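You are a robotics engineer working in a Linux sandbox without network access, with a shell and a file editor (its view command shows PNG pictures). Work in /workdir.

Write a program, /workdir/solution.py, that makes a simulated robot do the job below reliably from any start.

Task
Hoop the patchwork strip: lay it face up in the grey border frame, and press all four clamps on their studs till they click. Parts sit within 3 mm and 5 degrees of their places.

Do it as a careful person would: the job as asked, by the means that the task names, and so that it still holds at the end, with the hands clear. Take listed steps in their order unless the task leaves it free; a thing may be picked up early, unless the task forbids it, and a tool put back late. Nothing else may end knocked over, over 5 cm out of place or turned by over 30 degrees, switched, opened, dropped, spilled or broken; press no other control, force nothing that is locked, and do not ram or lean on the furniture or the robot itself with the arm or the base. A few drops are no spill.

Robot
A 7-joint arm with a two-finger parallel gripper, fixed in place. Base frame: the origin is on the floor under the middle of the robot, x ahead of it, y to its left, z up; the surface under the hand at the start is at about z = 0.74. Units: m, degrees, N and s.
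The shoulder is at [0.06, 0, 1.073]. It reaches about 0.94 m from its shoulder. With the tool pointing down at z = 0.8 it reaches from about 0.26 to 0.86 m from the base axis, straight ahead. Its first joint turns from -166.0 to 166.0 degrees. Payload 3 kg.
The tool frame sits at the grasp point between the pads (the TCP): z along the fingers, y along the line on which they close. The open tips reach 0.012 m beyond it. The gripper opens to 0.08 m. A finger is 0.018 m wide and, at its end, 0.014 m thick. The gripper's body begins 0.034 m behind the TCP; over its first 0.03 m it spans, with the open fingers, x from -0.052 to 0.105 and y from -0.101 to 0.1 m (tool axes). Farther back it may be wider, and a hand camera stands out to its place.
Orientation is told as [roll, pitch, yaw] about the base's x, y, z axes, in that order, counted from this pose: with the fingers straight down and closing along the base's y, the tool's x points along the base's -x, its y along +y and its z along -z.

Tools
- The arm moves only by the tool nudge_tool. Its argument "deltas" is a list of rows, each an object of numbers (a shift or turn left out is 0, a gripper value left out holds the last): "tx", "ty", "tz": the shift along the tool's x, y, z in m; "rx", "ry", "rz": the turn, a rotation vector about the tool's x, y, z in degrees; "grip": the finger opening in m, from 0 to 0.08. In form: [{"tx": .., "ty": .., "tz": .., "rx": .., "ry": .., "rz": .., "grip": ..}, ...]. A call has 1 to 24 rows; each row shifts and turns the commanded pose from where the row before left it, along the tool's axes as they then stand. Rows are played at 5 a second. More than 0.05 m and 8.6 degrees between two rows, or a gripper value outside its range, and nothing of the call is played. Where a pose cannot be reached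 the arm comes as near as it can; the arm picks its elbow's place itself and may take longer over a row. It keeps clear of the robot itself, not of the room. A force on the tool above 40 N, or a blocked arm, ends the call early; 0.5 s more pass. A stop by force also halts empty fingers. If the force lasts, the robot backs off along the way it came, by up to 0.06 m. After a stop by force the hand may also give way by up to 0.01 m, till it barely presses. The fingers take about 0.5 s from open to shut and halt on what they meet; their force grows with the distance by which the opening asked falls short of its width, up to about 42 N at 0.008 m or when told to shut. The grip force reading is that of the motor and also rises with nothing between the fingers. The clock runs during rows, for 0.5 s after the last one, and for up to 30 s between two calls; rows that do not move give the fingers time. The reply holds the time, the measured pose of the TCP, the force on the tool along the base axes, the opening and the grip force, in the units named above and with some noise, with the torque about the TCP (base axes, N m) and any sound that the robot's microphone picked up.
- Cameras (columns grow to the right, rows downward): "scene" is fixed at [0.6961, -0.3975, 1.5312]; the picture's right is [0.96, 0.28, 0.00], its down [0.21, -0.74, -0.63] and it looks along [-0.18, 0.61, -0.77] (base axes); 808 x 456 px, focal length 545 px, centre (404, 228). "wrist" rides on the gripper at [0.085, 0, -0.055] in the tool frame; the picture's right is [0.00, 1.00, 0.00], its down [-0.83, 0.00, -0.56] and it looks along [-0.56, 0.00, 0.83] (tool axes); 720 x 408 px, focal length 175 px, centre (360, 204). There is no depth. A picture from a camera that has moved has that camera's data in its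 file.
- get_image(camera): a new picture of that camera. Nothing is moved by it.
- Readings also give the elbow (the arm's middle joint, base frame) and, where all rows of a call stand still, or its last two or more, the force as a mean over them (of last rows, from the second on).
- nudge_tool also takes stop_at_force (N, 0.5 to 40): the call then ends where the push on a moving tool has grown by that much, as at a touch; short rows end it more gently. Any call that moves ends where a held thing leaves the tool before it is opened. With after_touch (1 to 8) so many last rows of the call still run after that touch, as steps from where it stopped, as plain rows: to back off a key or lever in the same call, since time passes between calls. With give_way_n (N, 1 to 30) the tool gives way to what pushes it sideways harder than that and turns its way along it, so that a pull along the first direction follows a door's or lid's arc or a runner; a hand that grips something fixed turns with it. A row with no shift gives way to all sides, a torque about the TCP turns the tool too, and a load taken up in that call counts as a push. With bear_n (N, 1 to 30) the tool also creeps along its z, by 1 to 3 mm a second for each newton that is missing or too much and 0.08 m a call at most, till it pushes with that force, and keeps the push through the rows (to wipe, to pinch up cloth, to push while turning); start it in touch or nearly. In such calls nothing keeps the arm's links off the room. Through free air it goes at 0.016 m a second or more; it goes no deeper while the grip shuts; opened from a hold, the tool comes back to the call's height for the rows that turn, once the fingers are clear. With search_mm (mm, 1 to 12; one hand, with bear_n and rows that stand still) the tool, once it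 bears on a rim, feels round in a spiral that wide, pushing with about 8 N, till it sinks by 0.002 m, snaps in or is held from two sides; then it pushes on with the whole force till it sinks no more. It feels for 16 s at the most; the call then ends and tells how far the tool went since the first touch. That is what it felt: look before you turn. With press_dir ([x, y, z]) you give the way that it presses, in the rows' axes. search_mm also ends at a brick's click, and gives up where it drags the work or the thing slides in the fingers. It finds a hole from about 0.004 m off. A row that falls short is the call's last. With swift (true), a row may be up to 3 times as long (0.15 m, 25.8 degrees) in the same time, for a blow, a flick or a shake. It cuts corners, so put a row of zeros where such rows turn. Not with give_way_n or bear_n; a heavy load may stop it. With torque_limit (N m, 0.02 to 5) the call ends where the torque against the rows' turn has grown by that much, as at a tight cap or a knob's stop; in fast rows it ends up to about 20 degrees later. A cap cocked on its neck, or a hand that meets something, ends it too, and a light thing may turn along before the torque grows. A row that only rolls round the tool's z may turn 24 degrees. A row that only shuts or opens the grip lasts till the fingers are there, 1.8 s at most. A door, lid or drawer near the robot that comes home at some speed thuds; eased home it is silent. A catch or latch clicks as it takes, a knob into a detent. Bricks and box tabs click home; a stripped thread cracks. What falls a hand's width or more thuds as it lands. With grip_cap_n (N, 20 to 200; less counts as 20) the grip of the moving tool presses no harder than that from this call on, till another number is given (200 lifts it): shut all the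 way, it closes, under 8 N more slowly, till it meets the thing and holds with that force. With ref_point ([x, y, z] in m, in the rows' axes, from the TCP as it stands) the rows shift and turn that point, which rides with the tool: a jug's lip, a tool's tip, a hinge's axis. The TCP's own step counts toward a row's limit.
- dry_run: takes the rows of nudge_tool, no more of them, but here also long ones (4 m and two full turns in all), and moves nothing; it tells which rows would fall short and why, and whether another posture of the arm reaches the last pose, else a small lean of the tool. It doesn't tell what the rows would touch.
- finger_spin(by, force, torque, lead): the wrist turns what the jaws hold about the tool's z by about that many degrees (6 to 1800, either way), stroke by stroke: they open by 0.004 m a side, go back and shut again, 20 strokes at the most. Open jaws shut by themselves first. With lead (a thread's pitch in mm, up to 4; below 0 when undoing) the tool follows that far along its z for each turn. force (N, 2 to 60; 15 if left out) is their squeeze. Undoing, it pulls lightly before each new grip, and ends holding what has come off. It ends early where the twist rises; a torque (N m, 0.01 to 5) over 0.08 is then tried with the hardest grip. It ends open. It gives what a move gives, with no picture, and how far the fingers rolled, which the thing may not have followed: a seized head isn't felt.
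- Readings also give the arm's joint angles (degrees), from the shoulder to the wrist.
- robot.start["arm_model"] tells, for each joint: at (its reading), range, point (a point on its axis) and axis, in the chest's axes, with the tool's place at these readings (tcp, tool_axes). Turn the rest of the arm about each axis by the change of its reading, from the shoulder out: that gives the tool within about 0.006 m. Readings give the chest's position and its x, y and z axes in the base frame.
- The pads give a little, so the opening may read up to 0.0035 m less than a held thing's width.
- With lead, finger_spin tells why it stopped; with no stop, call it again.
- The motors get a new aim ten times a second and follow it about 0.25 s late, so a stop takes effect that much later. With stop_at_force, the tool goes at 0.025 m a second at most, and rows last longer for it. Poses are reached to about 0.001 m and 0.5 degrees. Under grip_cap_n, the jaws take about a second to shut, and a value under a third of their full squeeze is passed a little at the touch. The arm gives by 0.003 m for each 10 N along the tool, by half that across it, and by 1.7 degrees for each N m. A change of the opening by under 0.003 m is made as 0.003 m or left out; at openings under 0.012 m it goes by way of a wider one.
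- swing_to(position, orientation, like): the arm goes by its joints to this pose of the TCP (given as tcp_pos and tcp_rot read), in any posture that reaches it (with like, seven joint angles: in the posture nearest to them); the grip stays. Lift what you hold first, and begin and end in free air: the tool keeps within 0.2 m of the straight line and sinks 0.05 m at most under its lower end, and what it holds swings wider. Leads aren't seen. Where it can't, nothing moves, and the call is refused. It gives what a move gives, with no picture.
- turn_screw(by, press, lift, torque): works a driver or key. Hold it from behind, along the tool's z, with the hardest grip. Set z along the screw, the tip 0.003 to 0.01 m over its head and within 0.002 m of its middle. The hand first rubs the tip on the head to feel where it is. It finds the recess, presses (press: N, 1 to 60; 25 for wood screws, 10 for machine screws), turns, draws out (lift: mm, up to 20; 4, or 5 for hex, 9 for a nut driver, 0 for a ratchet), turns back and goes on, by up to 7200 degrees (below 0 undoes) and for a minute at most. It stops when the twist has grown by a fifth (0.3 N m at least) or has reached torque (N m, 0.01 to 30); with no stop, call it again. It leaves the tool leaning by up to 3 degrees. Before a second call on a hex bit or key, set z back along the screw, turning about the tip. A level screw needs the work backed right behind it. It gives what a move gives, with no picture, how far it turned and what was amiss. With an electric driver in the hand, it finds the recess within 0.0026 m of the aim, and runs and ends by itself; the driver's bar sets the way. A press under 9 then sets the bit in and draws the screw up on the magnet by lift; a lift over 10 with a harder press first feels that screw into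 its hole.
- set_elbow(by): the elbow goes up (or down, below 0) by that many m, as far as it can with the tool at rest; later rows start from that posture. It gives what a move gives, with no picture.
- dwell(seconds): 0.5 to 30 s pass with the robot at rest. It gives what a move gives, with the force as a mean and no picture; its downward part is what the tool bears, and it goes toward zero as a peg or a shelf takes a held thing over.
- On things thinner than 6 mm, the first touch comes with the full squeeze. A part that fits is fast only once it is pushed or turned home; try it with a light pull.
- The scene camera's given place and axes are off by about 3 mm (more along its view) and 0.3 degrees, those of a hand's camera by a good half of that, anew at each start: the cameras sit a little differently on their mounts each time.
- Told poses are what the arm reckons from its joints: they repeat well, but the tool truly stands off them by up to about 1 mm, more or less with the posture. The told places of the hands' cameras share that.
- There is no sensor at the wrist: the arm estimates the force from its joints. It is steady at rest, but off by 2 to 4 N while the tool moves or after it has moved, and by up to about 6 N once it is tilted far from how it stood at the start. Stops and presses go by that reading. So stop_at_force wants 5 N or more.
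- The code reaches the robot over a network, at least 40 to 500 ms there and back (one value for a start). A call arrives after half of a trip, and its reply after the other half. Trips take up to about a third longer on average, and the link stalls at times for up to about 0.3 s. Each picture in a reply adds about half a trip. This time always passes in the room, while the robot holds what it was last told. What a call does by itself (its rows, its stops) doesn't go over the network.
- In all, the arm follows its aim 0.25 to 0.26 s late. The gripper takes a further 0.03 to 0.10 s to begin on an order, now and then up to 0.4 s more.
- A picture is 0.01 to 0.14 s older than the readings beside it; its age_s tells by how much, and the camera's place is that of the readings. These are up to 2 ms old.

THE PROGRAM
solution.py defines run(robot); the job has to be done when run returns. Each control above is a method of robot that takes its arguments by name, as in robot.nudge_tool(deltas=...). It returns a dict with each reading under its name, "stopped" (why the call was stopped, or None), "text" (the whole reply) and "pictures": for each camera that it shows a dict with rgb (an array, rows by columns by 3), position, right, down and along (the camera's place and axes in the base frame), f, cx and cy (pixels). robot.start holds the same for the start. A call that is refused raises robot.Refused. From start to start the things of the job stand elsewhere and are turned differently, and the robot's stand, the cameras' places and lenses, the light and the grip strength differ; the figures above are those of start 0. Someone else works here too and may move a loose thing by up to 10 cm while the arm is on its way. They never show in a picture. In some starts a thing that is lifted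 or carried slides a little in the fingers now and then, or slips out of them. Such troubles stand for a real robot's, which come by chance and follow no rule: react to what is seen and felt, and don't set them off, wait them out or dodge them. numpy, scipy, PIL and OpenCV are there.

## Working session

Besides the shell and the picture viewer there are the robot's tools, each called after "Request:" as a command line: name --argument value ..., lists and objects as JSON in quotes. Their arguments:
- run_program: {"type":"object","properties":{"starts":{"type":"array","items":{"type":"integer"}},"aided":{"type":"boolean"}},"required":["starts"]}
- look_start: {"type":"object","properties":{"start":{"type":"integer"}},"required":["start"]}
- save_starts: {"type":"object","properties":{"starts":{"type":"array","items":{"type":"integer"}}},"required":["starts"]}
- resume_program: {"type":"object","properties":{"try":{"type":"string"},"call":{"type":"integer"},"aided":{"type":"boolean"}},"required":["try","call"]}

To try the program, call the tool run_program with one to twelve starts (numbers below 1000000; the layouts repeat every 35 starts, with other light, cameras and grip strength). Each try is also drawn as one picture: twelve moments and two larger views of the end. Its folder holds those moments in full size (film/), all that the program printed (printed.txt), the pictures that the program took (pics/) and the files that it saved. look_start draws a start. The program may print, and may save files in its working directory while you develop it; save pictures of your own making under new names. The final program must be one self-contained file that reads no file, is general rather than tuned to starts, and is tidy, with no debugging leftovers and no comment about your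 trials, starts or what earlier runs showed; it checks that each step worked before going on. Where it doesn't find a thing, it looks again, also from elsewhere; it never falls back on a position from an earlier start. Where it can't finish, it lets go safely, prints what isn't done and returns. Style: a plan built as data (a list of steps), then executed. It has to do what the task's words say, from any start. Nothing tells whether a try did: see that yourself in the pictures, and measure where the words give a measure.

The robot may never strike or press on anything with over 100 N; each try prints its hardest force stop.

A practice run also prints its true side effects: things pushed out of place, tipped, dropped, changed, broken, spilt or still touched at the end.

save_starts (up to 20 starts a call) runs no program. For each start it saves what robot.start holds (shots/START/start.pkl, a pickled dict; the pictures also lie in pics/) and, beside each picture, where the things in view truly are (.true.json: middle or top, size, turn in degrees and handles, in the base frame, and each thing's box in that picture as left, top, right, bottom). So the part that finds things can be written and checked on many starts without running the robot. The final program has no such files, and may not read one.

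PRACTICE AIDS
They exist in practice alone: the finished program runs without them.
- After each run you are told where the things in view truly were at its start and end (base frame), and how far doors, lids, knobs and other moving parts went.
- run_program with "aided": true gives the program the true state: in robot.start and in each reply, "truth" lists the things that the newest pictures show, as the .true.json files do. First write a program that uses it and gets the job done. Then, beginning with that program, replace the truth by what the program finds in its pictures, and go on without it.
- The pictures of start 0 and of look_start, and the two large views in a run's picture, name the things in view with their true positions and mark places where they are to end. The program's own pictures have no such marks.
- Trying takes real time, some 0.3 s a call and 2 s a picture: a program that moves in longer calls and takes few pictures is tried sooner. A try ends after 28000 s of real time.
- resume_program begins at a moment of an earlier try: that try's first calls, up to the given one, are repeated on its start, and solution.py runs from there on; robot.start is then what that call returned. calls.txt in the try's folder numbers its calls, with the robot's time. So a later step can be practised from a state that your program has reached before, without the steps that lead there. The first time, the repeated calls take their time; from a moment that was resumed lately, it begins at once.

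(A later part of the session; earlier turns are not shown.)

```bash
cd /workdir && cat src/5_job.py; cat dev/debug_tail.py; cat dev/build.sh
```

```text
# ---------------------------------------------------------------------------- the job

HOVER = 55 * MM                                   # the hand looks from that far over a grasp
CARRY_Z = FRAME_Z + 20 * MM                       # the underside of a carried part
IN_THE_FINGERS = np.array([5 * MM, 0.6 * MM, 2.5 * MM, 0.7, 4, 0.7])    # along the tool's axes
Held = namedtuple("Held", "model hold width")


def flips(part):
    return np.array([part, part @ pose(yaw=180)])


def squared(hold):
    """A hold after the pads have centred the part and squared it to themselves."""
    inside = np.linalg.inv(hold)
    across = inside[:3, np.abs(inside[1, :3]).argmax()]
    turn = np.degrees(np.cross(across * np.sign(across[1]), (0, 1, 0)))
    inside[:3, :3], inside[1, 3] = twists(np.r_[0, 0, 0, turn])[0, :3, :3] @ inside[:3, :3], 0
    return np.linalg.inv(inside)


class Job:
    def __init__(self, robot):
        self.robot, self.arm = robot, Arm(robot)
        self.home = self.arm.pose
        self.jig = self.frame = self.held = None
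        self.wrist_error, self.scene_error = np.zeros(3), np.zeros(3)
        self.loose = {STRIP: [], LONG: [], SHORT: []}
        self.fitted = []

    # ---- what stands where

    def obstacles(self):
        return ([box.moved(self.jig) for box in [BENCH, BOARD, FRAME, *STOPS, *STUDS, *RESTS, *KEEP_OUT]]
                + self.fitted_boxes()
                + [model.box.moved(part) for model, parts in self.loose.items() for part in parts])

    def fitted_boxes(self):
        return [model.box.moved(self.frame @ seat) for model, seat in self.fitted]

    def on_bench(self, points):
        points = placed(np.linalg.inv(self.jig), points)
        return BENCH.covers(points) & ~np.any([box.covers(points) for box in KEEP_OUT], axis=0)

    def note(self, model, sightings):
        """Keep the newest places of the loose parts of a kind."""
        kept = []
        for part in [*sightings, *self.loose[model]]:
            if not any(model.box.moved(other).covers(part[:3, 3], 9 * MM) for other in kept):
                kept.append(part)
        self.loose[model] = kept[:self.missing(model)]

    def missing(self, model):
        return model.count - sum(fitted is model for fitted, _ in self.fitted)

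    def forget(self, model, part):
        self.loose[model] = [other for other in self.loose[model] if other is not part]

    # ---- looking

    def view(self, camera="wrist", picture=None):
        picture = picture or self.arm.picture(camera)
        hand = [box.moved(self.arm.pose) for box in [*fingers(self.arm.gap), PALM]]
        error = self.scene_error if camera == "scene" else self.arm.pose[:3, :3] @ self.wrist_error
        return View(picture, error, hand + [box for box in self.fitted_boxes() if box.half[2] > 5 * MM])

    def over(self, spot, height):
        """The upright tool over a spot, lined up with it and turned least from how it stands."""
        return self.handiest(flips(shifted(spot, UP * height)) @ DOWN)

    def handiest(self, tools):
        turning = np.abs(self.arm.posture(tools)[1] - self.arm.posture(self.arm.pose)[1])
        return tools[np.argmin(turning + 1000 * ~self.arm.reaches(tools))]

    def views(self):
        """Pictures from here, and then from more and more other places."""
        yield self.view("scene")
        yield self.view()
        if self.jig is None:
            lookouts = [pose(yaw=turn) @ self.home for turn in (-30, 30, 0)]
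        else:
            lookouts = [self.jig @ pose(x, y, 0.15, yaw=90) @ DOWN
                        for x, y in ((0, -0.12), (-0.2, -0.1), (-0.15, 0.08), (0.12, 0.04), (0.2, -0.12))]
        for lookout in lookouts:
            if self.arm.reaches(lookout):
                self.travel(lookout)
                yield self.view()
                yield self.view("scene")

    def take_stock(self, view):
        for model in self.loose:
            if not self.missing(model):
                continue
            height = (self.jig @ STRIP_REST)[2, 3] if model is STRIP else TABLE_Z + model.box.half[2]
            self.note(model, [part for part, score in view.search(model, height, self.on_bench)
                              if score > model.threshold])

    def recall(self, model):
        """The rough place of a loose part of that kind, the nearest first."""
        views = self.views()
        while not self.loose[model]:
            view = next(views, None)
            if view is None:
                raise Trouble(f"no {model.name} is to be seen")
            self.take_stock(view)
        return min(self.loose[model], key=lambda part: apart(part, self.frame))

    def measure(self, model, expected):
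        """The exact place of the part that should lie about there, from the hand camera."""
        view = self.view()
        self.forget(model, expected)
        self.take_stock(view)
        for radius in model.box.half[0] + np.array([0.02, 0.14]):
            part = view.examine(model, expected[2, 3], lambda points: self.on_bench(points) & (
                np.linalg.norm(points[:, :2] - expected[:2, 3], axis=1) < radius), expected)
            if part is not None:
                self.note(model, [part])
                return part
        raise Trouble(f"the {model.name} is not where it was")

    def measure_frame(self, view):
        fit = view.fit(JIG, self.jig, IN_ITS_STOPS)
        if fit.support > 0.45:
            self.frame = level(fit.pose)

    def measure_held(self, view):
        """See how the part sits in the fingers now."""
        model, hold, _ = self.held
        spread = (np.abs(hold[:3, :3]) @ IN_THE_FINGERS.reshape(2, 3).T).T.ravel()
        for scale, good in ((1, 0.8), (3, 0.7)):
            fit = view.fit(model, self.arm.pose @ np.linalg.inv(squared(hold)), scale * spread)
            if fit.support > good:
                self.held = self.held._replace(hold=np.linalg.inv(fit.pose) @ self.arm.pose)
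                view.block(model.box.moved(fit.pose))
                return
        raise Trouble(f"the {model.name} is not in the fingers as it should be")

    # ---- moving about

    def room(self, tools, obstacles):
        """The least distance that the hand and what it holds keep from the obstacles."""
        points = hand_points(round(self.arm.gap, 3))
        if self.held:
            points = np.r_[points, placed(np.linalg.inv(self.held.hold), self.held.model.box.edge_points(8 * MM))]
        return clearance(placed(np.array(tools), points), obstacles)

    def travel(self, target):
        """Go by the first way that is free: straight, raised, or turning over the frame."""
        if self.jig is None:
            return self.arm.move(target)
        ends, obstacles = [self.arm.aim, target], self.obstacles()
        raised = [at_height(end, max(ends[0][2, 3], ends[1][2, 3]) + 15 * MM) for end in ends]
        central = [shifted(end, (self.jig[:3, 3] - end[:3, 3]) * (1, 1, 0)) for end in raised]
        enough = min(6 * MM, self.room(ends, obstacles)) - MM

        def freedom(way):
            poses = np.array(self.arm.path(way, 15 * MM))
            return min(enough, self.room(poses, obstacles)) - (~self.arm.reaches(poses, -2 * MM)).any()

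        self.arm.move(*max([[target], [*raised, target], [raised[0], *central, raised[1], target]], key=freedom))

    def carrying(self, tool):
        """The tool's pose, raised or lowered till the held part just clears the jig."""
        corners = self.held.model.box.moved(tool @ np.linalg.inv(self.held.hold)).corners()
        return shifted(tool, UP * (CARRY_Z - corners[:, 2].min()))

    # ---- taking and putting down

    def approach(self, model):
        """Hover over a loose part that the fingers can take; gives its exact place and the grasp."""
        part, seen_from = self.recall(model), None
        for _ in range(10):
            grasp, room = best_grasp(self.arm, model, part, self.obstacles())
            hover = shifted(part @ grasp.hold if grasp else self.fingertip_pose(model, part), UP * HOVER)
            self.travel(hover)
            if grasp and abs(self.arm.gap - grasp.opening) > MM:
                self.arm.grip(grasp.opening)
            if seen_from is None or apart(seen_from, hover) > 0.03:
                part, seen_from = self.measure(model, part), hover
            elif room < LEAST_ROOM:
                part, seen_from = self.drag(model, part), None
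            else:
                return part, grasp
        raise Trouble(f"the fingers can't get at the {model.name}")

    def fingertip_pose(self, model, part):
        """A pose with the shut fingertips on a part's top: upright on its middle, or leaning to reach it."""
        tools = [self.over(level(part), model.box.half[2] + FINGERTIP)]
        for lean, along, turn in grid((0, 15, 30, 38), (0, 0.7, -0.7), (0, 180)):
            spot = placed(part, np.array([[along, 0, 1]]) * model.box.half)[0]
            outward = np.angle(complex(*(spot - self.arm.shoulder)[:2]), deg=True)
            tools.append(pose(*spot, outward) @ pose(z=9 * MM * np.sin(np.radians(lean)), pitch=-lean)
                         @ pose(z=FINGERTIP, yaw=turn) @ DOWN)
        obstacles = self.obstacles()
        for tool in tools:
            if self.arm.reaches(tool) and clearance(placed(shifted(tool, 3 * MM * UP), hand_points(0)), obstacles) > 0:
                return tool
        self.forget(model, part)
        raise Trouble(f"the {model.name} is out of reach")

    def touch(self, model, part):
        """Set the shut fingertips on a part's top."""
        tool = self.fingertip_pose(model, part)
        self.arm.grip(0, 20)
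        self.travel(shifted(tool, 20 * MM * UP))
        if not self.arm.lower(tool[2, 3] - 5 * MM, 5):
            raise Trouble(f"the fingertips missed the {model.name}")

    def drag(self, model, part):
        """Draw a part by its top to where it has more room and lies nearer; gives its new place."""
        self.touch(model, part)
        self.forget(model, part)
        pressing, obstacles = shifted(self.arm.aim, -3 * MM * UP), self.obstacles()[1:]
        outline = model.box.moved(shifted(part, 2 * MM * UP)).edge_points(5 * MM)

        def gain(way):
            rooms = [clearance(outline + share * way, obstacles) for share in (0, 0.1, 0.3, 0.6, 1)]
            tools = np.array([shifted(self.arm.aim, share * way + 3 * MM * UP) for share in (0.5, 1)])
            free = min(rooms) > min(rooms[0], 3 * MM) - MM and self.room(tools, obstacles) > 0
            stretch = self.arm.posture(shifted(level(part), way) @ DOWN)[0]
            return min(rooms[-1], 0.025) - max(stretch, 0.68) + (free and self.arm.reaches(tools).all())

        way = max((pose(yaw=turn)[:3, 0] * length for turn, length in grid(range(0, 360, 15), (0.03, 0.06))), key=gain)
        self.arm.follow(self.arm.path([pressing], CREEP) + self.arm.path([shifted(pressing, way)], SLOW, pressing),
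                        stop_at_force=20)
        self.arm.rise(35 * MM)
        self.note(model, [shifted(part, way)])
        return self.loose[model][0]

    def pick(self, model, part, grasp):
        height = (part @ grasp.hold)[2, 3]
        self.arm.lower(height, 8, gently=15 * MM)
        if self.arm.pose[2, 3] > height + 3 * MM:
            raise Trouble(f"the fingers met something on the way to the {model.name}")
        self.arm.grip(*model.squeeze)
        if abs(self.arm.gap - grasp.width + MM) > 2.5 * MM:
            self.arm.grip(grasp.opening)
            raise Trouble(f"the fingers did not close on the {model.name}")
        self.held = Held(model, squared(np.linalg.inv(part) @ self.arm.pose), grasp.width)
        self.forget(model, part)
        self.arm.rise(max(10 * MM, self.carrying(self.arm.aim)[2, 3] - self.arm.aim[2, 3]))
        self.measure_held(self.view())

    def release(self):
        self.arm.grip(self.held.width + 8 * MM)
        self.held = None
        self.arm.rise(45 * MM)

    def set_aside(self):
        """Put the held part down where it is easy to take again."""
        model, hold, _ = self.held
        obstacles = self.obstacles()
        if model is STRIP:
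            spots = flips(self.jig @ STRIP_REST)
        else:
            spots = [at_height(self.jig @ pose(x, y, 0, yaw), TABLE_Z + model.box.half[2]) for x, y, yaw
                     in grid(np.linspace(-0.28, 0.24, 14), np.linspace(-0.24, 0.16, 11), range(0, 360, 45))]
            spots = [spot for spot in spots if self.arm.reaches(spot @ hold, 0.04)]
            spots.sort(key=lambda spot: apart(spot, self.arm.pose) + apart(spot, self.frame) + abs(
                self.arm.posture(spot @ hold)[1] - self.arm.posture(self.arm.pose)[1]) * MM)
            spots = (spot for spot in spots if self.arm.reaches(flips(spot) @ DOWN, 0.04).any()
                     and clearance(model.box.moved(spot).edge_points(0.01), obstacles[1:]) > 0.035)
        for spot in spots:
            tool = spot @ hold
            if self.arm.reaches(tool) and self.room([shifted(tool, 10 * MM * UP)], obstacles) > LEAST_ROOM:
                self.travel(self.carrying(tool))
                self.arm.lower(tool[2, 3] - 3 * MM, 6)
                self.note(model, [spot])
                return self.release()
        raise Trouble(f"there is no free spot for the {model.name}")

    def seating_pose(self, seat):
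        return self.handiest(flips(self.frame @ seat) @ self.held.hold)

    def held_well(self, seat):
        """Whether the part can go to its seat, and be pressed there, as it is held."""
        model, hold, _ = self.held
        tool = self.seating_pose(seat)
        tips = placed(hold, FINGERTIP * UP[None])[0]
        return (self.arm.reaches(tool) and tilt_of(hold) < 13 and abs(hold[2, 1]) < 0.035
                and np.linalg.norm(tips[:2]) < model.off_centre
                and tips[2] > model.tip_heights[0] - model.box.half[2] - 2 * MM)

    def bring(self, model, seat, part, grasp):
        """Take the part, anew if it sits badly in the fingers, and hold it exactly over its seat."""
        for _ in range(3):
            self.pick(model, part, grasp)
            if self.held_well(seat) and self.line_up(seat):
                return
            self.set_aside()
            part, grasp = self.approach(model)
        raise Trouble(f"the {model.name} won't sit well in the fingers")

    def line_up(self, seat):
        """Look at the held part and the frame together, and correct; tell whether it is still held well."""
        self.travel(self.carrying(self.seating_pose(seat)))
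        view = self.view()
        self.measure_held(view)
        self.measure_frame(view)
        if not self.held_well(seat):
            return False
        self.arm.move(shifted(self.seating_pose(seat), UP * (self.held.model.drop + 4 * MM)), pace=SLOW)
        return True

    def inspect(self, model, seat):
        """Look at a part that should be on its seat; gives its step from there."""
        self.travel(self.over(self.frame @ seat, 0.065))
        view = self.view()
        fit = view.fit(model, self.frame @ seat, LYING_ANY_WAY)
        if fit.support < 0.55:
            raise Trouble(f"the {model.name} is not on the frame")
        if model is not STRIP:
            view.block(model.box.moved(fit.pose))
        self.measure_frame(view)
        return step_between(self.frame @ seat, fit.pose)

    def lies_near(self, part, seat, within):
        return apart(part, self.frame @ seat) < within and abs(np.sin(np.radians(
            yaw_of(part) - yaw_of(self.frame @ seat)))) < 0.1

    def holding(self):
        return self.held is not None and abs(self.arm.gap - self.held.width) < 2 * MM

    def recover(self):
        """Get the hand empty and up, without dropping anything."""
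        if self.holding():
            with contextlib.suppress(Trouble):
                self.arm.rise(max(0, self.carrying(self.arm.aim)[2, 3] - self.arm.aim[2, 3]))
                return self.set_aside()
        if self.held:
            if self.holding():
                self.arm.lower(self.arm.aim[2, 3] - 0.06, 6, gently=0.03)
            below = at_height(level(self.arm.pose @ np.linalg.inv(self.held.hold)), FRAME_Z)
            self.note(self.held.model, [below])
            self.release()
        elif self.arm.pose[2, 3] < FRAME_Z + 0.05:
            self.arm.rise(0.04)

    # ---- the steps

    def find_jig(self):
        """Find the jig, then see it from two sides, which also shows how far the cameras are off."""
        def in_reach(points):
            return np.abs(np.linalg.norm(points[:, :2], axis=1) - 0.67) < 0.38

        self.jig = None
        first = [self.view(camera, picture) for camera, picture in sorted(self.robot.start["pictures"].items())]
        for view in itertools.chain(first, self.views()):
            strips = view.search(STRIP, FRAME_Z + STRIP_REST[2, 3], in_reach)[:1]
            hints = [turned @ np.linalg.inv(STRIP_REST) for strip, _ in strips for turned in flips(strip)]
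            found = view.search(JIG, FRAME_Z, in_reach, hints, seeds=8000)
            if found and found[0][1] > JIG.threshold:
                break
        else:
            raise Trouble("the frame is not to be seen")
        rough = self.jig = self.frame = found[0][0]
        self.take_stock(view)
        equations, places, headings = [], [], []
        for turn in (90, 0):
            self.travel(self.over(self.jig @ pose(yaw=turn), 0.08))
            close = self.view()
            start = close.climb(close.likeness, JIG, [self.jig] * 4, (0.01, 0.01, 0, 0, 0, 2))[0][0]
            fit = close.fit(JIG, start, (3 * MM, 3 * MM, 3 * MM, 0.3, 0.3, 1.5))
            if fit.support < 0.5:
                raise Trouble("the frame is not where it seemed to be")
            self.jig = pose(*fit.pose[:2, 3], FRAME_Z, yaw_of(fit.pose))
            equations.append(np.c_[np.eye(3, 2), -self.arm.pose[:3, :3]])
            places.append(fit.pose[:3, 3] - FRAME_Z * UP)
            headings.append(np.exp(1j * np.radians(yaw_of(fit.pose))))
        solution = np.linalg.lstsq(np.vstack(equations), np.concatenate(places), rcond=None)[0]
        self.jig = self.frame = pose(*solution[:2], FRAME_Z, np.angle(sum(headings), deg=True))
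        self.wrist_error = solution[2:]
        correction = self.jig[:3, 3] - rough[:3, 3]
        self.loose = {model: [shifted(part, correction) for part in parts] for model, parts in self.loose.items()}
        if view is first[0]:
            self.scene_error = correction

    def lay(self, model, seat):
        """Lay the strip in the frame's recess and smooth it in."""
        part, grasp = self.approach(model)
        if self.lies_near(part, seat, 5 * MM):
            self.forget(model, part)
        else:
            self.bring(model, seat, part, grasp)
            self.arm.lower(self.seating_pose(seat)[2, 3] - MM, 5)
            self.release()
        for _ in range(4):
            off = self.inspect(model, seat)
            if off[2] < 0.9 * MM and np.abs(off[3:5]).max() < 0.7 and np.abs(off[:2]).max() < 1.5 * MM:
                return self.fitted.append((model, seat))
            self.smooth(model, seat, off)
        raise Trouble("the strip won't go down into the frame")

    def smooth(self, model, seat, off):
        """With a light touch, slide the strip to its place and work it round till it drops in."""
        strip = self.frame @ seat @ twists(off * (1, 1, 1, 0, 0, 1))[0]
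        self.touch(model, strip)
        pressing = shifted(self.arm.aim, -2.5 * MM * UP)
        hold = np.linalg.inv(strip) @ pressing
        strokes = [pose(x * MM, y * MM, yaw=turn) for x, y, turn in (
            (0, 0, 0), (1.2, 1.2, 0.5), (1.2, -1.2, -0.5), (-1.2, -1.2, 0.5), (-1.2, 1.2, -0.5), (0, 0, 0))]
        way = [at_height(self.frame @ seat @ stroke @ hold, pressing[2, 3]) for stroke in strokes]
        self.arm.follow(self.arm.path([pressing, *way], CREEP))
        self.arm.rise(25 * MM)

    def clamp(self, model, seat):
        """Set a clamp on its studs and press it till it clicks."""
        clicks = self.arm.clicks
        part, grasp = self.approach(model)
        if self.lies_near(part, seat, 2 * MM):
            self.forget(model, part)
        else:
            self.bring(model, seat, part, grasp)
            self.set_on_studs(model, seat)
        for force in (32, 39, None):
            off = self.inspect(model, seat)
            if np.abs(off[:2]).max() > 2.5 * MM:
                break
            if self.arm.clicks > clicks and off[2] < 3 * MM:
                return self.fitted.append((model, seat))
            if force:
                self.press(model, self.frame @ seat @ twists(off)[0], force)
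        self.note(model, [self.frame @ seat @ twists(off)[0]])
        raise Trouble(f"the {model.name} did not click")

    def set_on_studs(self, model, seat):
        for again in (True, True, False):
            home, clicks = self.seating_pose(seat)[2, 3], self.arm.clicks
            # A firm first push lets the studs' chamfers draw the clamp in.
            self.arm.lower(home - 12 * MM, 16, gently=30 * MM)
            if self.arm.pose[2, 3] > home + STUD_HEIGHT / 2:
                self.arm.feel_for_fit()
            if self.arm.pose[2, 3] < home + STUD_HEIGHT / 2:
                if self.arm.clicks == clicks:
                    self.arm.press(28)
                return self.release()
            self.arm.rise(10 * MM)
            if not (again and self.line_up(seat)):
                raise Trouble(f"the {model.name} did not find its studs")

    def press(self, model, part, force):
        self.touch(model, part)
        self.arm.press(force)
        self.arm.rise(25 * MM)

    def press_home(self):
        """Press again if a clamp has popped off since it clicked."""
        clamps = [(model, seat) for model, seat in self.fitted if model is not STRIP]
        for model, seat in clamps:
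            if self.arm.clicks - self.arm.pops < len(clamps):
                self.press(model, self.frame @ seat, 36)
        if self.arm.clicks - self.arm.pops < len(clamps):
            raise Trouble("a clamp has popped off and won't click again")

    def withdraw(self):
        self.arm.rise(0.1)


Step = namedtuple("Step", "name action arguments vital")
PLAN = [
    Step("find the frame", Job.find_jig, (), True),
    Step("lay the strip in the frame", Job.lay, (STRIP, pose(z=-1.5 * MM)), True),
    Step("press on the far long clamp", Job.clamp, (LONG, pose(0, 34.5 * MM, 7 * MM)), False),
    Step("press on the near long clamp", Job.clamp, (LONG, pose(0, -34.5 * MM, 7 * MM)), False),
    Step("press on the left short clamp", Job.clamp, (SHORT, pose(-87 * MM, 0, 7 * MM, yaw=90)), False),
    Step("press on the right short clamp", Job.clamp, (SHORT, pose(87 * MM, 0, 7 * MM, yaw=90)), False),
    Step("see that all clamps hold", Job.press_home, (), False),
    Step("take the hand away", Job.withdraw, (), False),
]
ATTEMPTS = 6


def carry_out(job, step):
    for _ in range(ATTEMPTS):
        try:
            step.action(job, *step.arguments)
            return True
        except (Trouble, job.robot.Refused) as trouble:
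            print(f"{step.name}: {trouble}")
        try:
            job.recover()
        except (Trouble, job.robot.Refused) as trouble:
            print(f"letting go: {trouble}")
    return False


def run(robot):
    job, undone = Job(robot), []
    for index, step in enumerate(PLAN):
        if not carry_out(job, step):
            undone += PLAN[index:-1] if step.vital else [step]
            if step.vital:
                break
    print("Not done: " + "; ".join(step.name for step in undone) if undone else "The strip is hooped.")


# ======== DEV ONLY ========
import pickle as _pk, time as _tm, traceback as _tb, sys as _sys
import builtins
_out=None; _print=builtins.print
def print(*a):
    _print(*a,file=_out,flush=True)
    if str(a[0]).startswith(('!!!','Not done','The strip is')): _print(*[str(x)[:600] for x in a])
_T={'t':0,'n':-1,'robot':None,'log':[]}
def _d(T): return f'({T[0,3]*1e3:.1f},{T[1,3]*1e3:.1f},{T[2,3]*1e3:.1f}) y{yaw_of(T):.1f} t{tilt_of(T):.1f}'
def _caller():
    f=_sys._getframe(2); n=[]
    while f and f.f_code.co_name not in('carry_out','run'):
        if not f.f_code.co_name.startswith(('_','<')): n.append(f.f_code.co_name)
        f=f.f_back
    return '/'.join(n[::-1][-4:])
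_play=Arm.play
def _p(self,rows,**o):
    r=self.robot.nudge_tool(deltas=rows,**o); self.read(r); _T['t']=r['time_s']
    ex=' | '.join(l for l in r['text'].split('\n') if l.startswith(('heard','stopped','the tool went')))
    ex=re.sub(r'stopped in row (\d+): the force on the tool changed.*',r'TOUCH\1',ex)
    e=step_between(self.aim,self.pose); ev=np.round((self.pose-self.aim)[:3,3]*1e3,1).tolist()
    print(f"{r['time_s']:.1f} {_caller()} n{len(rows)} {[v for k,v in o.items() if k!='press_dir'] or ''} {r['tcp_pos']} {r['tcp_rot']} e{ev}/{np.linalg.norm(e[3:]):.1f} F{r['ft_force']} g{r['finger_gap']}/{r['finger_force']} {ex[:170]}")
    if self.stopped: self.aim=self.pose
Arm.play=_p
_vi=View.__init__
def _v(self,picture,correction=0.0,blockers=()):
    _vi(self,picture,correction,blockers); _T['n']+=1; self.n=_T['n']
    _T['log'].append(dict(pic=picture,correction=correction,blockers=[tuple(b) for b in blockers],fits=[],who=_caller(),t=_T['t']))
View.__init__=_v
_fit=View.fit
def _f(self,model,prior,spread):
    r=_fit(self,model,prior,spread); nm=getattr(model,'name','frame')
    print(f'   pic{self.n} {_caller()} {nm} {_d(r.pose)} sup {r.support:.2f} moved {np.round(step_between(prior,r.pose)*[1e3,1e3,1e3,1,1,1],1).tolist()}')
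    _T['log'][self.n]['fits'].append((nm,prior,spread,r.pose,r.support)); return r
View.fit=_f
_se=View.search
def _s(self,model,*a,**k):
    r=_se(self,model,*a,**k); print(f'   pic{self.n} search {getattr(model,"name","frame")}',' '.join(f'{s:.2f}{_d(p)}' for p,s in r[:3] if s>.45)); return r
View.search=_s
_bg=best_grasp
def best_grasp(arm,model,part,obstacles,*a):
    g,room=_bg(arm,model,part,obstacles,*a)
    if g is not None:
        e=Rotation.from_matrix((g.hold@DOWN)[:3,:3]).as_euler('xyz',degrees=True); tip=placed(g.hold,np.array([[0,0,.012]]))[0]*1e3
        print(f'   grasp c{g.cost:.1f} room{room*1e3:.1f} off{tip[0]+tip[1]:.0f} z{tip[2]+model.box.half[2]*1e3:.1f} lean{e[1]:.0f} sl{e[0]:.0f} w{g.width*1e3:.0f}/{g.opening*1e3:.0f} stretch {arm.posture(part@g.hold)[0]:.3f}')
    return g,room
_co=carry_out
def carry_out(job,step):
    print('=====',step.name); r=_co(job,step)
    if step.action is Job.find_jig: print('   errors',np.round(job.wrist_error*1e3,1),np.round(job.scene_error*1e3,1))
    return r
_ins=Job.inspect
def _i(self,model,seat):
    r=_ins(self,model,seat); print('   INSPECT',model.name,np.round(r*[1e3,1e3,1e3,1,1,1],2).tolist()); return r
Job.inspect=_i
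_ph=Job.withdraw
def _w(self):
    _ph(self); print('!!! clicks',self.arm.clicks,'pops',self.arm.pops,'searches',_T.get('s',0),'smooth',_T.get('m',0),'aside',_T.get('a',0),'drag',_T.get('d',0),'tip-press',_T.get('p',0))
PLAN[-1]=PLAN[-1]._replace(action=_w)
def _count(c,n,k):
    f=getattr(c,n)
    def _g(*a,**kw):
        _T[k]=_T.get(k,0)+1; return f(*a,**kw)
    setattr(c,n,_g)
for _a in ((Arm,'feel_for_fit','s'),(Job,'smooth','m'),(Job,'set_aside','a'),(Job,'drag','d'),(Job,'press','p')): _count(*_a)
_Tr=Trouble.__init__
def _t(self,*a): _Tr(self,*a); print('!!!!!',_T['t'],*a)
Trouble.__init__=_t
_run=run
def run(robot):
    global _out
    _out=open('log.txt','w'); _T.update(n=-1,log=[],s=0,m=0,a=0,d=0,p=0)
    try: _run(robot)
    except Exception: print('!!!!! CRASH',_tb.format_exc())
    finally: _pk.dump(_T['log'],open('views.pkl','wb'))
#!/bin/bash
cd /workdir; cat src/[0-9]_*.py > solution.py
[ "$1" = final ] || cat dev/debug_tail.py >> solution.py
python -c "import solution" && wc -l solution.py; rm -rf __pycache__
```

```bash
cd /workdir && ls runs | tail -30; grep -n "" runs/012_start1/log.txt | awk -F: '$1>0' | sed -n '/!!!!!/,$p' | cut -c1-230 | head -90
```

```text
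003_start10
004_start0
005_start0
006_start0
007_start0
008_start0
009_start0
010_start0
011_start1
011_start11
011_start19
011_start22
011_start4
011_start7
012_start1
012_start19
012_start22
012_start30
012_start34
012_start36
96:!!!!! 104.8 the arm was stopped: stopped in row 5: the held thing left the tool; the commanded pose is now the measured one
97:press on the near long clamp: the arm was stopped: stopped in row 5: the held thing left the tool; the commanded pose is now the measured one
98:106.1 recover/release/grip n2 [200] [0.5796, 0.2869, 0.7923] [0.0, 0.4, 90.0] e[-0.1, -0.3, 0.2]/0.1 F[0.3, 0.4, -1.0] g0.0301/0.0 
99:108.1 release/rise/move/follow n7  [0.5793, 0.287, 0.8371] [0.0, 0.4, 90.0] e[-0.4, -0.2, -0.0]/0.1 F[0.3, -0.1, -0.2] g0.0301/0.0 
100:   grasp c3.7 room4.3 off0 z8.5 lean0 sl0 w22/34 stretch 0.515
101:109.5 approach/travel/move/follow n3  [0.5797, 0.2873, 0.8264] [0.1, -0.1, 90.0] e[-0.4, 0.2, -0.1]/0.2 F[-0.3, -0.5, -0.8] g0.0301/0.0 
102:110.5 clamp/approach/grip n2 [200] [0.5797, 0.2873, 0.8264] [0.1, -0.1, 90.0] e[-0.4, 0.2, -0.1]/0.2 F[-0.4, -0.5, -0.8] g0.034/0.1 
103:   pic16 search long clamp 0.69(579.0,297.0,747.0) y-93.2 t0.0
104:   pic16 search short clamp 0.89(389.2,323.9,747.0) y56.0 t0.0 0.70(399.2,324.7,747.0) y-44.2 t0.0 0.62(624.6,239.4,747.0) y145.6 t0.0
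105:   pic16 search long clamp 0.85(578.1,295.8,758.0) y87.7 t0.0
106:   pic16 approach/measure/examine/judged long clamp (579.0,297.2,758.8) y88.5 t0.4 sup 0.54 moved [1.4, -0.8, 0.8, -0.0, -0.4, 0.8]
107:   pic16 search long clamp 0.69(579.3,297.3,747.0) y-93.4 t0.0
108:   pic16 search long clamp 0.82(578.3,297.2,757.0) y87.8 t0.0
109:   pic16 search long clamp 0.88(578.6,291.5,767.0) y87.8 t0.0 0.68(577.6,261.0,767.0) y88.4 t0.0
110:   pic16 approach/measure/examine/judged long clamp (578.7,288.2,770.1) y87.9 t5.2 sup 1.00 moved [-2.5, -0.0, -1.1, -1.8, -2.6, -0.5]
111:   pic16 approach/measure/examine/judged long clamp (578.7,288.2,770.1) y-92.1 t5.2 sup 1.00 moved [2.9, 0.3, -0.5, 1.8, 2.3, -0.5]
112:   pic16 approach/measure/examine/judged long clamp (578.7,288.3,770.0) y87.9 t5.2 sup 1.00 moved [-4.5, -0.4, 1.3, 0.4, -1.1, 0.2]
113:   pic16 approach/measure/examine/judged long clamp (578.4,288.5,769.6) y87.9 t4.1 sup 1.00 moved [-4.5, 0.1, 1.4, 2.4, -1.1, -0.3]
114:   pic16 approach/measure/examine/judged long clamp (578.4,288.6,769.5) y87.9 t4.0 sup 1.00 moved [-3.7, -0.2, 4.5, 1.8, 1.4, 0.1]
115:   grasp c0.0 room5.8 off0 z3.0 lean0 sl0 w22/34 stretch 0.512
116:114.0 approach/travel/move/follow n4  [0.5783, 0.2887, 0.8336] [-3.1, 4.3, 87.7] e[0.0, -0.1, 0.5]/0.2 F[0.9, -1.1, -1.8] g0.034/0.1 
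117:115.5 inspect/travel/move/follow n4  [0.5791, 0.2874, 0.8307] [-0.1, -0.3, 90.0] e[-0.2, -0.3, 0.5]/0.4 F[-1.0, -0.7, -0.1] g0.034/0.1 
118:   pic17 clamp/inspect long clamp (578.3,288.7,769.6) y-91.9 t5.1 sup 1.00 moved [-1.0, -1.0, 4.3, 3.0, -4.2, -2.0]
119:   pic17 clamp/inspect/measure_frame frame (614.0,288.1,758.1) y-89.8 t0.1 sup 0.89 moved [-0.5, 0.8, 0.1, 0.0, -0.1, 0.1]
120:   INSPECT long clamp [-0.71, -1.2, 4.43, 2.97, -4.15, -1.99]
121:118.4 clamp/press/touch/grip n2 [20] [0.5791, 0.2875, 0.8306] [-0.1, -0.2, 90.0] e[-0.2, -0.2, 0.4]/0.3 F[-1.0, -0.6, -0.1] g0.0/24.9 
122:119.7 touch/travel/move/follow n3  [0.5778, 0.2884, 0.8086] [-0.1, -0.3, 88.0] e[-0.5, -0.3, 0.0]/0.3 F[0.7, -0.9, -0.6] g0.0/24.4 
123:122.3 press/touch/lower/follow n14 [5] [0.5785, 0.2889, 0.7902] [-0.1, -0.3, 88.0] e[0.2, 0.2, 6.6]/0.3 F[-0.1, -0.3, 1.6] g0.0/24.9 TOUCH10
124:125.7 press/press/lower/follow n22 [32] [0.5793, 0.29, 0.79] [-0.3, 0.1, 88.0] e[1.0, 1.3, 28.4]/0.3 F[0.4, -1.4, 4.7] g0.0/24.4 TOUCH13
125:127.3 press/rise/move/follow n5  [0.5782, 0.2887, 0.814] [0.1, 0.1, 88.0] e[-0.1, -0.0, -1.0]/0.2 F[0.2, 1.0, -0.4] g0.0/24.6 
126:128.6 inspect/travel/move/follow n3  [0.5793, 0.2878, 0.8291] [0.1, 0.1, 90.0] e[-0.2, -0.2, -1.0]/0.2 F[0.5, 0.4, 0.8] g0.0/24.5 
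127:   pic18 clamp/inspect long clamp (577.8,288.3,768.9) y-92.7 t5.2 sup 1.00 moved [-0.3, -1.7, 3.8, 2.3, -4.6, -2.8]
128:   pic18 clamp/inspect/measure_frame frame (614.2,288.0,758.0) y-89.9 t0.1 sup 0.83 moved [-0.4, 1.0, 0.0, 0.0, -0.1, 0.0]
129:   INSPECT long clamp [-0.46, -1.84, 3.83, 2.34, -4.61, -2.78]
130:130.0 clamp/press/touch/grip n2 [20] [0.5793, 0.2878, 0.8291] [0.1, 0.1, 90.0] e[-0.2, -0.2, -0.7]/0.2 F[0.6, 0.4, 0.8] g0.0/24.6 
131:131.3 touch/travel/move/follow n3  [0.5777, 0.2883, 0.8076] [0.1, 0.1, 87.1] e[-0.1, -0.0, -0.3]/0.2 F[-1.3, 0.0, -1.6] g0.0/24.5 
132:133.8 press/touch/lower/follow n14 [5] [0.5775, 0.2888, 0.7901] [0.1, 0.1, 87.2] e[-0.3, 0.5, 7.2]/0.2 F[-1.5, -1.0, 0.5] g0.0/24.7 TOUCH9
133:137.6 press/press/lower/follow n22 [39] [0.5797, 0.2893, 0.79] [-0.2, 0.5, 87.1] e[1.9, 1.0, 28.5]/0.6 F[-2.4, -1.8, 5.2] g0.0002/0.2 stopped in row 16: the force on the tool passed its limit at 43 N (the readings are from aft
134:139.3 press/rise/move/follow n5  [0.5787, 0.2895, 0.8141] [-0.2, 0.4, 87.1] e[0.9, 1.2, -0.9]/0.5 F[-0.7, -0.6, -2.1] g0.0/0.0 
135:140.6 press/rise/move/follow n3  [0.5787, 0.2895, 0.8141] [-0.3, 0.4, 87.1] e[0.9, 1.2, -0.9]/0.5 F[-0.8, -0.6, -2.0] g0.0/0.1 
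136:141.8 inspect/travel/move/follow n3  [0.5797, 0.2881, 0.8297] [-0.2, 0.4, 90.0] e[0.0, 0.2, -0.3]/0.5 F[-0.3, 0.3, -1.0] g0.0/0.0 
137:   pic19 clamp/inspect long clamp (577.6,288.8,768.6) y-93.3 t4.5 sup 1.00 moved [-0.9, -2.1, 3.5, 0.8, -4.4, -3.5]
138:   pic19 clamp/inspect/measure_frame frame (614.4,288.1,758.0) y-89.9 t0.1 sup 0.79 moved [-0.5, 1.2, 0.0, 0.0, -0.1, 0.0]
139:   INSPECT long clamp [-0.81, -2.27, 3.56, 0.83, -4.44, -3.44]
140:!!!!! 141.8 the long clamp did not click
141:press on the near long clamp: the long clamp did not click
142:   grasp c0.0 room5.9 off0 z3.0 lean0 sl0 w22/34 stretch 0.518
143:143.8 approach/travel/move/follow n4  [0.5785, 0.2896, 0.8316] [-1.2, 4.9, 86.6] e[1.0, 0.2, 0.1]/0.5 F[0.0, 0.4, -1.0] g0.0/0.0 
144:145.0 clamp/approach/grip n2 [200] [0.5784, 0.2896, 0.8315] [-1.2, 4.8, 86.6] e[0.6, 0.2, -0.1]/0.4 F[0.0, 0.4, -1.0] g0.034/0.1 
145:   pic20 search long clamp 0.65(579.2,297.8,747.0) y-93.0 t0.0
146:   pic20 search short clamp 0.90(389.2,323.7,747.0) y-127.9 t0.0 0.76(397.4,317.5,747.0) y-123.0 t0.0 0.60(624.3,238.9,747.0) y-38.1 t0.0
147:   pic20 search long clamp 0.90(577.2,291.4,768.4) y-93.4 t4.5 0.56(573.6,231.0,768.6) y-93.6 t0.0 0.56(579.6,329.2,768.6) y-93.6 t0.0
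148:   pic20 approach/measure/examine/judged long clamp (577.4,288.7,769.2) y-93.3 t4.1 sup 0.96 moved [2.7, 0.3, 0.7, 0.0, 0.4, 0.1]
149:   grasp c0.0 room5.9 off0 z3.0 lean0 sl0 w22/34 stretch 0.517
150:147.2 approach/travel/move/follow n3  [0.5779, 0.2897, 0.8325] [-1.1, 4.4, 86.6] e[0.6, 0.4, 0.3]/0.4 F[-0.1, 0.2, -0.8] g0.034/0.0 
151:152.3 bring/pick/lower/follow n22 [8] [0.5779, 0.2894, 0.7767] [-1.1, 4.4, 86.6] e[0.6, 0.1, -0.5]/0.4 F[0.1, -0.9, -0.7] g0.034/0.0 
152:153.6 clamp/bring/pick/grip n2 [200] [0.578, 0.2893, 0.7766] [-1.1, 4.3, 86.6] e[0.7, 0.0, -0.6]/0.3 F[0.2, -1.0, -0.6] g0.0212/45.0 
153:155.1 pick/rise/move/follow n4  [0.5777, 0.2893, 0.796] [-1.0, 4.4, 86.6] e[0.4, 0.0, -0.4]/0.4 F[2.0, 0.3, -1.1] g0.0212/44.8 
154:   pic21 clamp/bring/pick/measure_held long clamp (578.2,288.3,790.3) y-92.7 t4.2 sup 0.89 moved [0.4, 0.5, 1.6, 0.1, -0.0, 0.7]
155:157.2 set_aside/travel/move/follow n5  [0.4931, 0.2884, 0.7901] [-0.2, 0.8, 89.4] e[0.4, 0.5, -0.7]/0.6 F[0.8, -0.8, -0.7] g0.0211/45.5 
156:160.7 bring/set_aside/lower/follow n17 [6] [0.4932, 0.2885, 0.7551] [-0.2, 0.4, 89.5] e[0.5, 0.6, 5.3]/0.3 F[1.7, 1.6, 1.3] g0.0211/44.9 TOUCH14
157:162.0 bring/set_aside/release/grip n2 [200] [0.4932, 0.2881, 0.755] [-0.2, 0.4, 89.5] e[0.5, 0.2, -0.1]/0.3 F[1.9, 1.2, 0.3] g0.0301/0.0 
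158:164.1 release/rise/move/follow n7  [0.4932, 0.2874, 0.8001] [-0.2, 0.4, 89.5] e[0.5, -0.5, 0.0]/0.3 F[0.2, 0.1, -0.9] g0.0301/0.0 
159:   grasp c0.0 room6.0 off0 z3.0 lean0 sl0 w22/34 stretch 0.446
160:165.4 approach/travel/move/follow n3  [0.4931, 0.2875, 0.8098] [-0.2, 0.4, 90.0] e[-0.1, 0.1, -0.2]/0.5 F[1.1, 0.4, -2.3] g0.0301/0.1 
161:166.6 clamp/bring/approach/grip n2 [200] [0.4931, 0.2875, 0.8098] [-0.2, 0.4, 90.0] e[-0.1, 0.1, -0.2]/0.5 F[1.1, 0.4, -2.4] g0.034/0.0 
162:   pic22 search long clamp 0.90(493.5,289.4,747.0) y-90.6 t0.0 0.63(493.3,245.6,747.0) y-90.2 t0.0
163:   pic22 search short clamp 0.90(388.7,323.3,747.0) y54.4 t0.0 0.66(385.7,313.9,747.0) y-34.9 t0.0 0.62(632.1,244.6,747.0) y-9.9 t0.0
164:   pic22 search long clamp 0.90(493.5,291.8,747.0) y-90.6 t0.0 0.70(493.4,256.5,747.0) y-90.4 t0.0 0.66(493.8,316.5,747.0) y-90.6 t0.0
165:   pic22 approach/measure/examine/judged long clamp (493.6,287.6,746.7) y-90.2 t0.1 sup 1.00 moved [4.2, 0.1, -0.3, 0.0, 0.1, 0.4]
166:   pic22 approach/measure/examine/judged long clamp (493.5,264.0,746.8) y-90.3 t0.0 sup 0.49 moved [-7.5, 0.0, -0.2, 0.0, 0.0, 0.1]
167:   grasp c0.0 room5.7 off0 z3.0 lean0 sl0 w22/34 stretch 0.446
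168:168.9 approach/travel/move/follow n3  [0.4942, 0.288, 0.8102] [-0.2, 0.1, 89.6] e[0.6, 0.4, 0.5]/0.3 F[1.0, -0.4, -2.6] g0.034/0.2 
169:173.9 bring/pick/lower/follow n22 [8] [0.4946, 0.2872, 0.7547] [-0.2, 0.1, 89.6] e[1.0, -0.4, -0.0]/0.3 F[1.3, -0.7, -0.4] g0.034/0.0 
170:175.2 clamp/bring/pick/grip n2 [200] [0.4946, 0.2871, 0.7546] [-0.2, 0.1, 89.6] e[1.0, -0.5, -0.1]/0.3 F[1.3, -0.6, -0.4] g0.0211/44.9 
171:177.1 pick/rise/move/follow n6  [0.4942, 0.287, 0.7928] [-0.2, 0.1, 89.6] e[0.6, -0.6, -0.4]/0.3 F[-0.8, -0.9, -1.9] g0.0211/44.4 
172:   pic23 clamp/bring/pick/measure_held long clamp (494.7,287.8,786.1) y-90.2 t1.0 sup 0.89 moved [-0.3, 0.5, 1.2, -0.1, 0.9, 0.2]
173:179.2 line_up/travel/move/follow n5  [0.5803, 0.2871, 0.7916] [-0.4, 1.4, 89.7] e[0.9, -0.2, -0.1]/0.5 F[1.2, -0.9, -0.8] g0.0211/44.7 
174:   pic24 clamp/bring/line_up/measure_held long clamp (580.7,287.8,785.2) y-90.1 t0.4 sup 0.89 moved [-0.0, 0.3, 0.4, -0.0, 0.4, 0.2]
175:   pic24 clamp/bring/line_up/measure_frame frame (614.4,288.1,758.2) y-89.9 t0.1 sup 0.75 moved [-0.5, 1.2, 0.2, 0.0, -0.1, -0.0]
176:181.0 bring/line_up/move/follow n4  [0.58, 0.2871, 0.7836] [-0.4, 1.4, 89.7] e[0.4, -0.3, -0.0]/0.4 F[1.1, -0.5, 0.1] g0.0211/45.0 
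177:184.9 clamp/set_on_studs/lower/follow n21 [16] [0.5795, 0.2872, 0.7728] [-0.3, 0.9, 89.9] e[-0.1, -0.2, 13.2]/0.6 F[1.2, 0.6, 0.9] g0.0211/45.8 heard: snap | TOUCH16
178:186.1 clamp/set_on_studs/release/grip n2 [200] [0.5803, 0.2867, 0.7723] [-0.3, 1.7, 89.5] e[0.7, -0.7, -0.5]/0.5 F[0.3, 0.2, 0.2] g0.0301/0.1 
179:188.2 release/rise/move/follow n7  [0.5794, 0.2872, 0.8172] [-0.3, 1.7, 89.5] e[-0.2, -0.2, -0.6]/0.5 F[-0.6, -0.9, -1.1] g0.0301/0.1 
180:189.5 inspect/travel/move/follow n3  [0.5801, 0.2874, 0.8295] [0.0, 0.4, 90.1] e[0.2, -0.7, -0.7]/0.4 F[1.3, 1.3, -0.5] g0.0301/0.1 
181:   pic25 clamp/inspect long clamp (579.7,287.8,764.4) y-89.8 t0.5 sup 1.00 moved [0.3, -0.2, -0.9, -0.2, 0.4, 0.1]
182:   pic25 clamp/inspect/measure_frame frame (613.8,287.7,758.1) y-89.8 t0.1 sup 0.81 moved [-0.1, 0.6, 0.1, 0.0, -0.1, 0.1]
183:   INSPECT long clamp [-0.25, 0.34, -0.68, -0.15, 0.44, -0.01]
184:===== press on the left short clamp
185:   grasp c0.0 room6.0 off0 z3.0 lean0 sl0 w22/34 stretch 0.389
```

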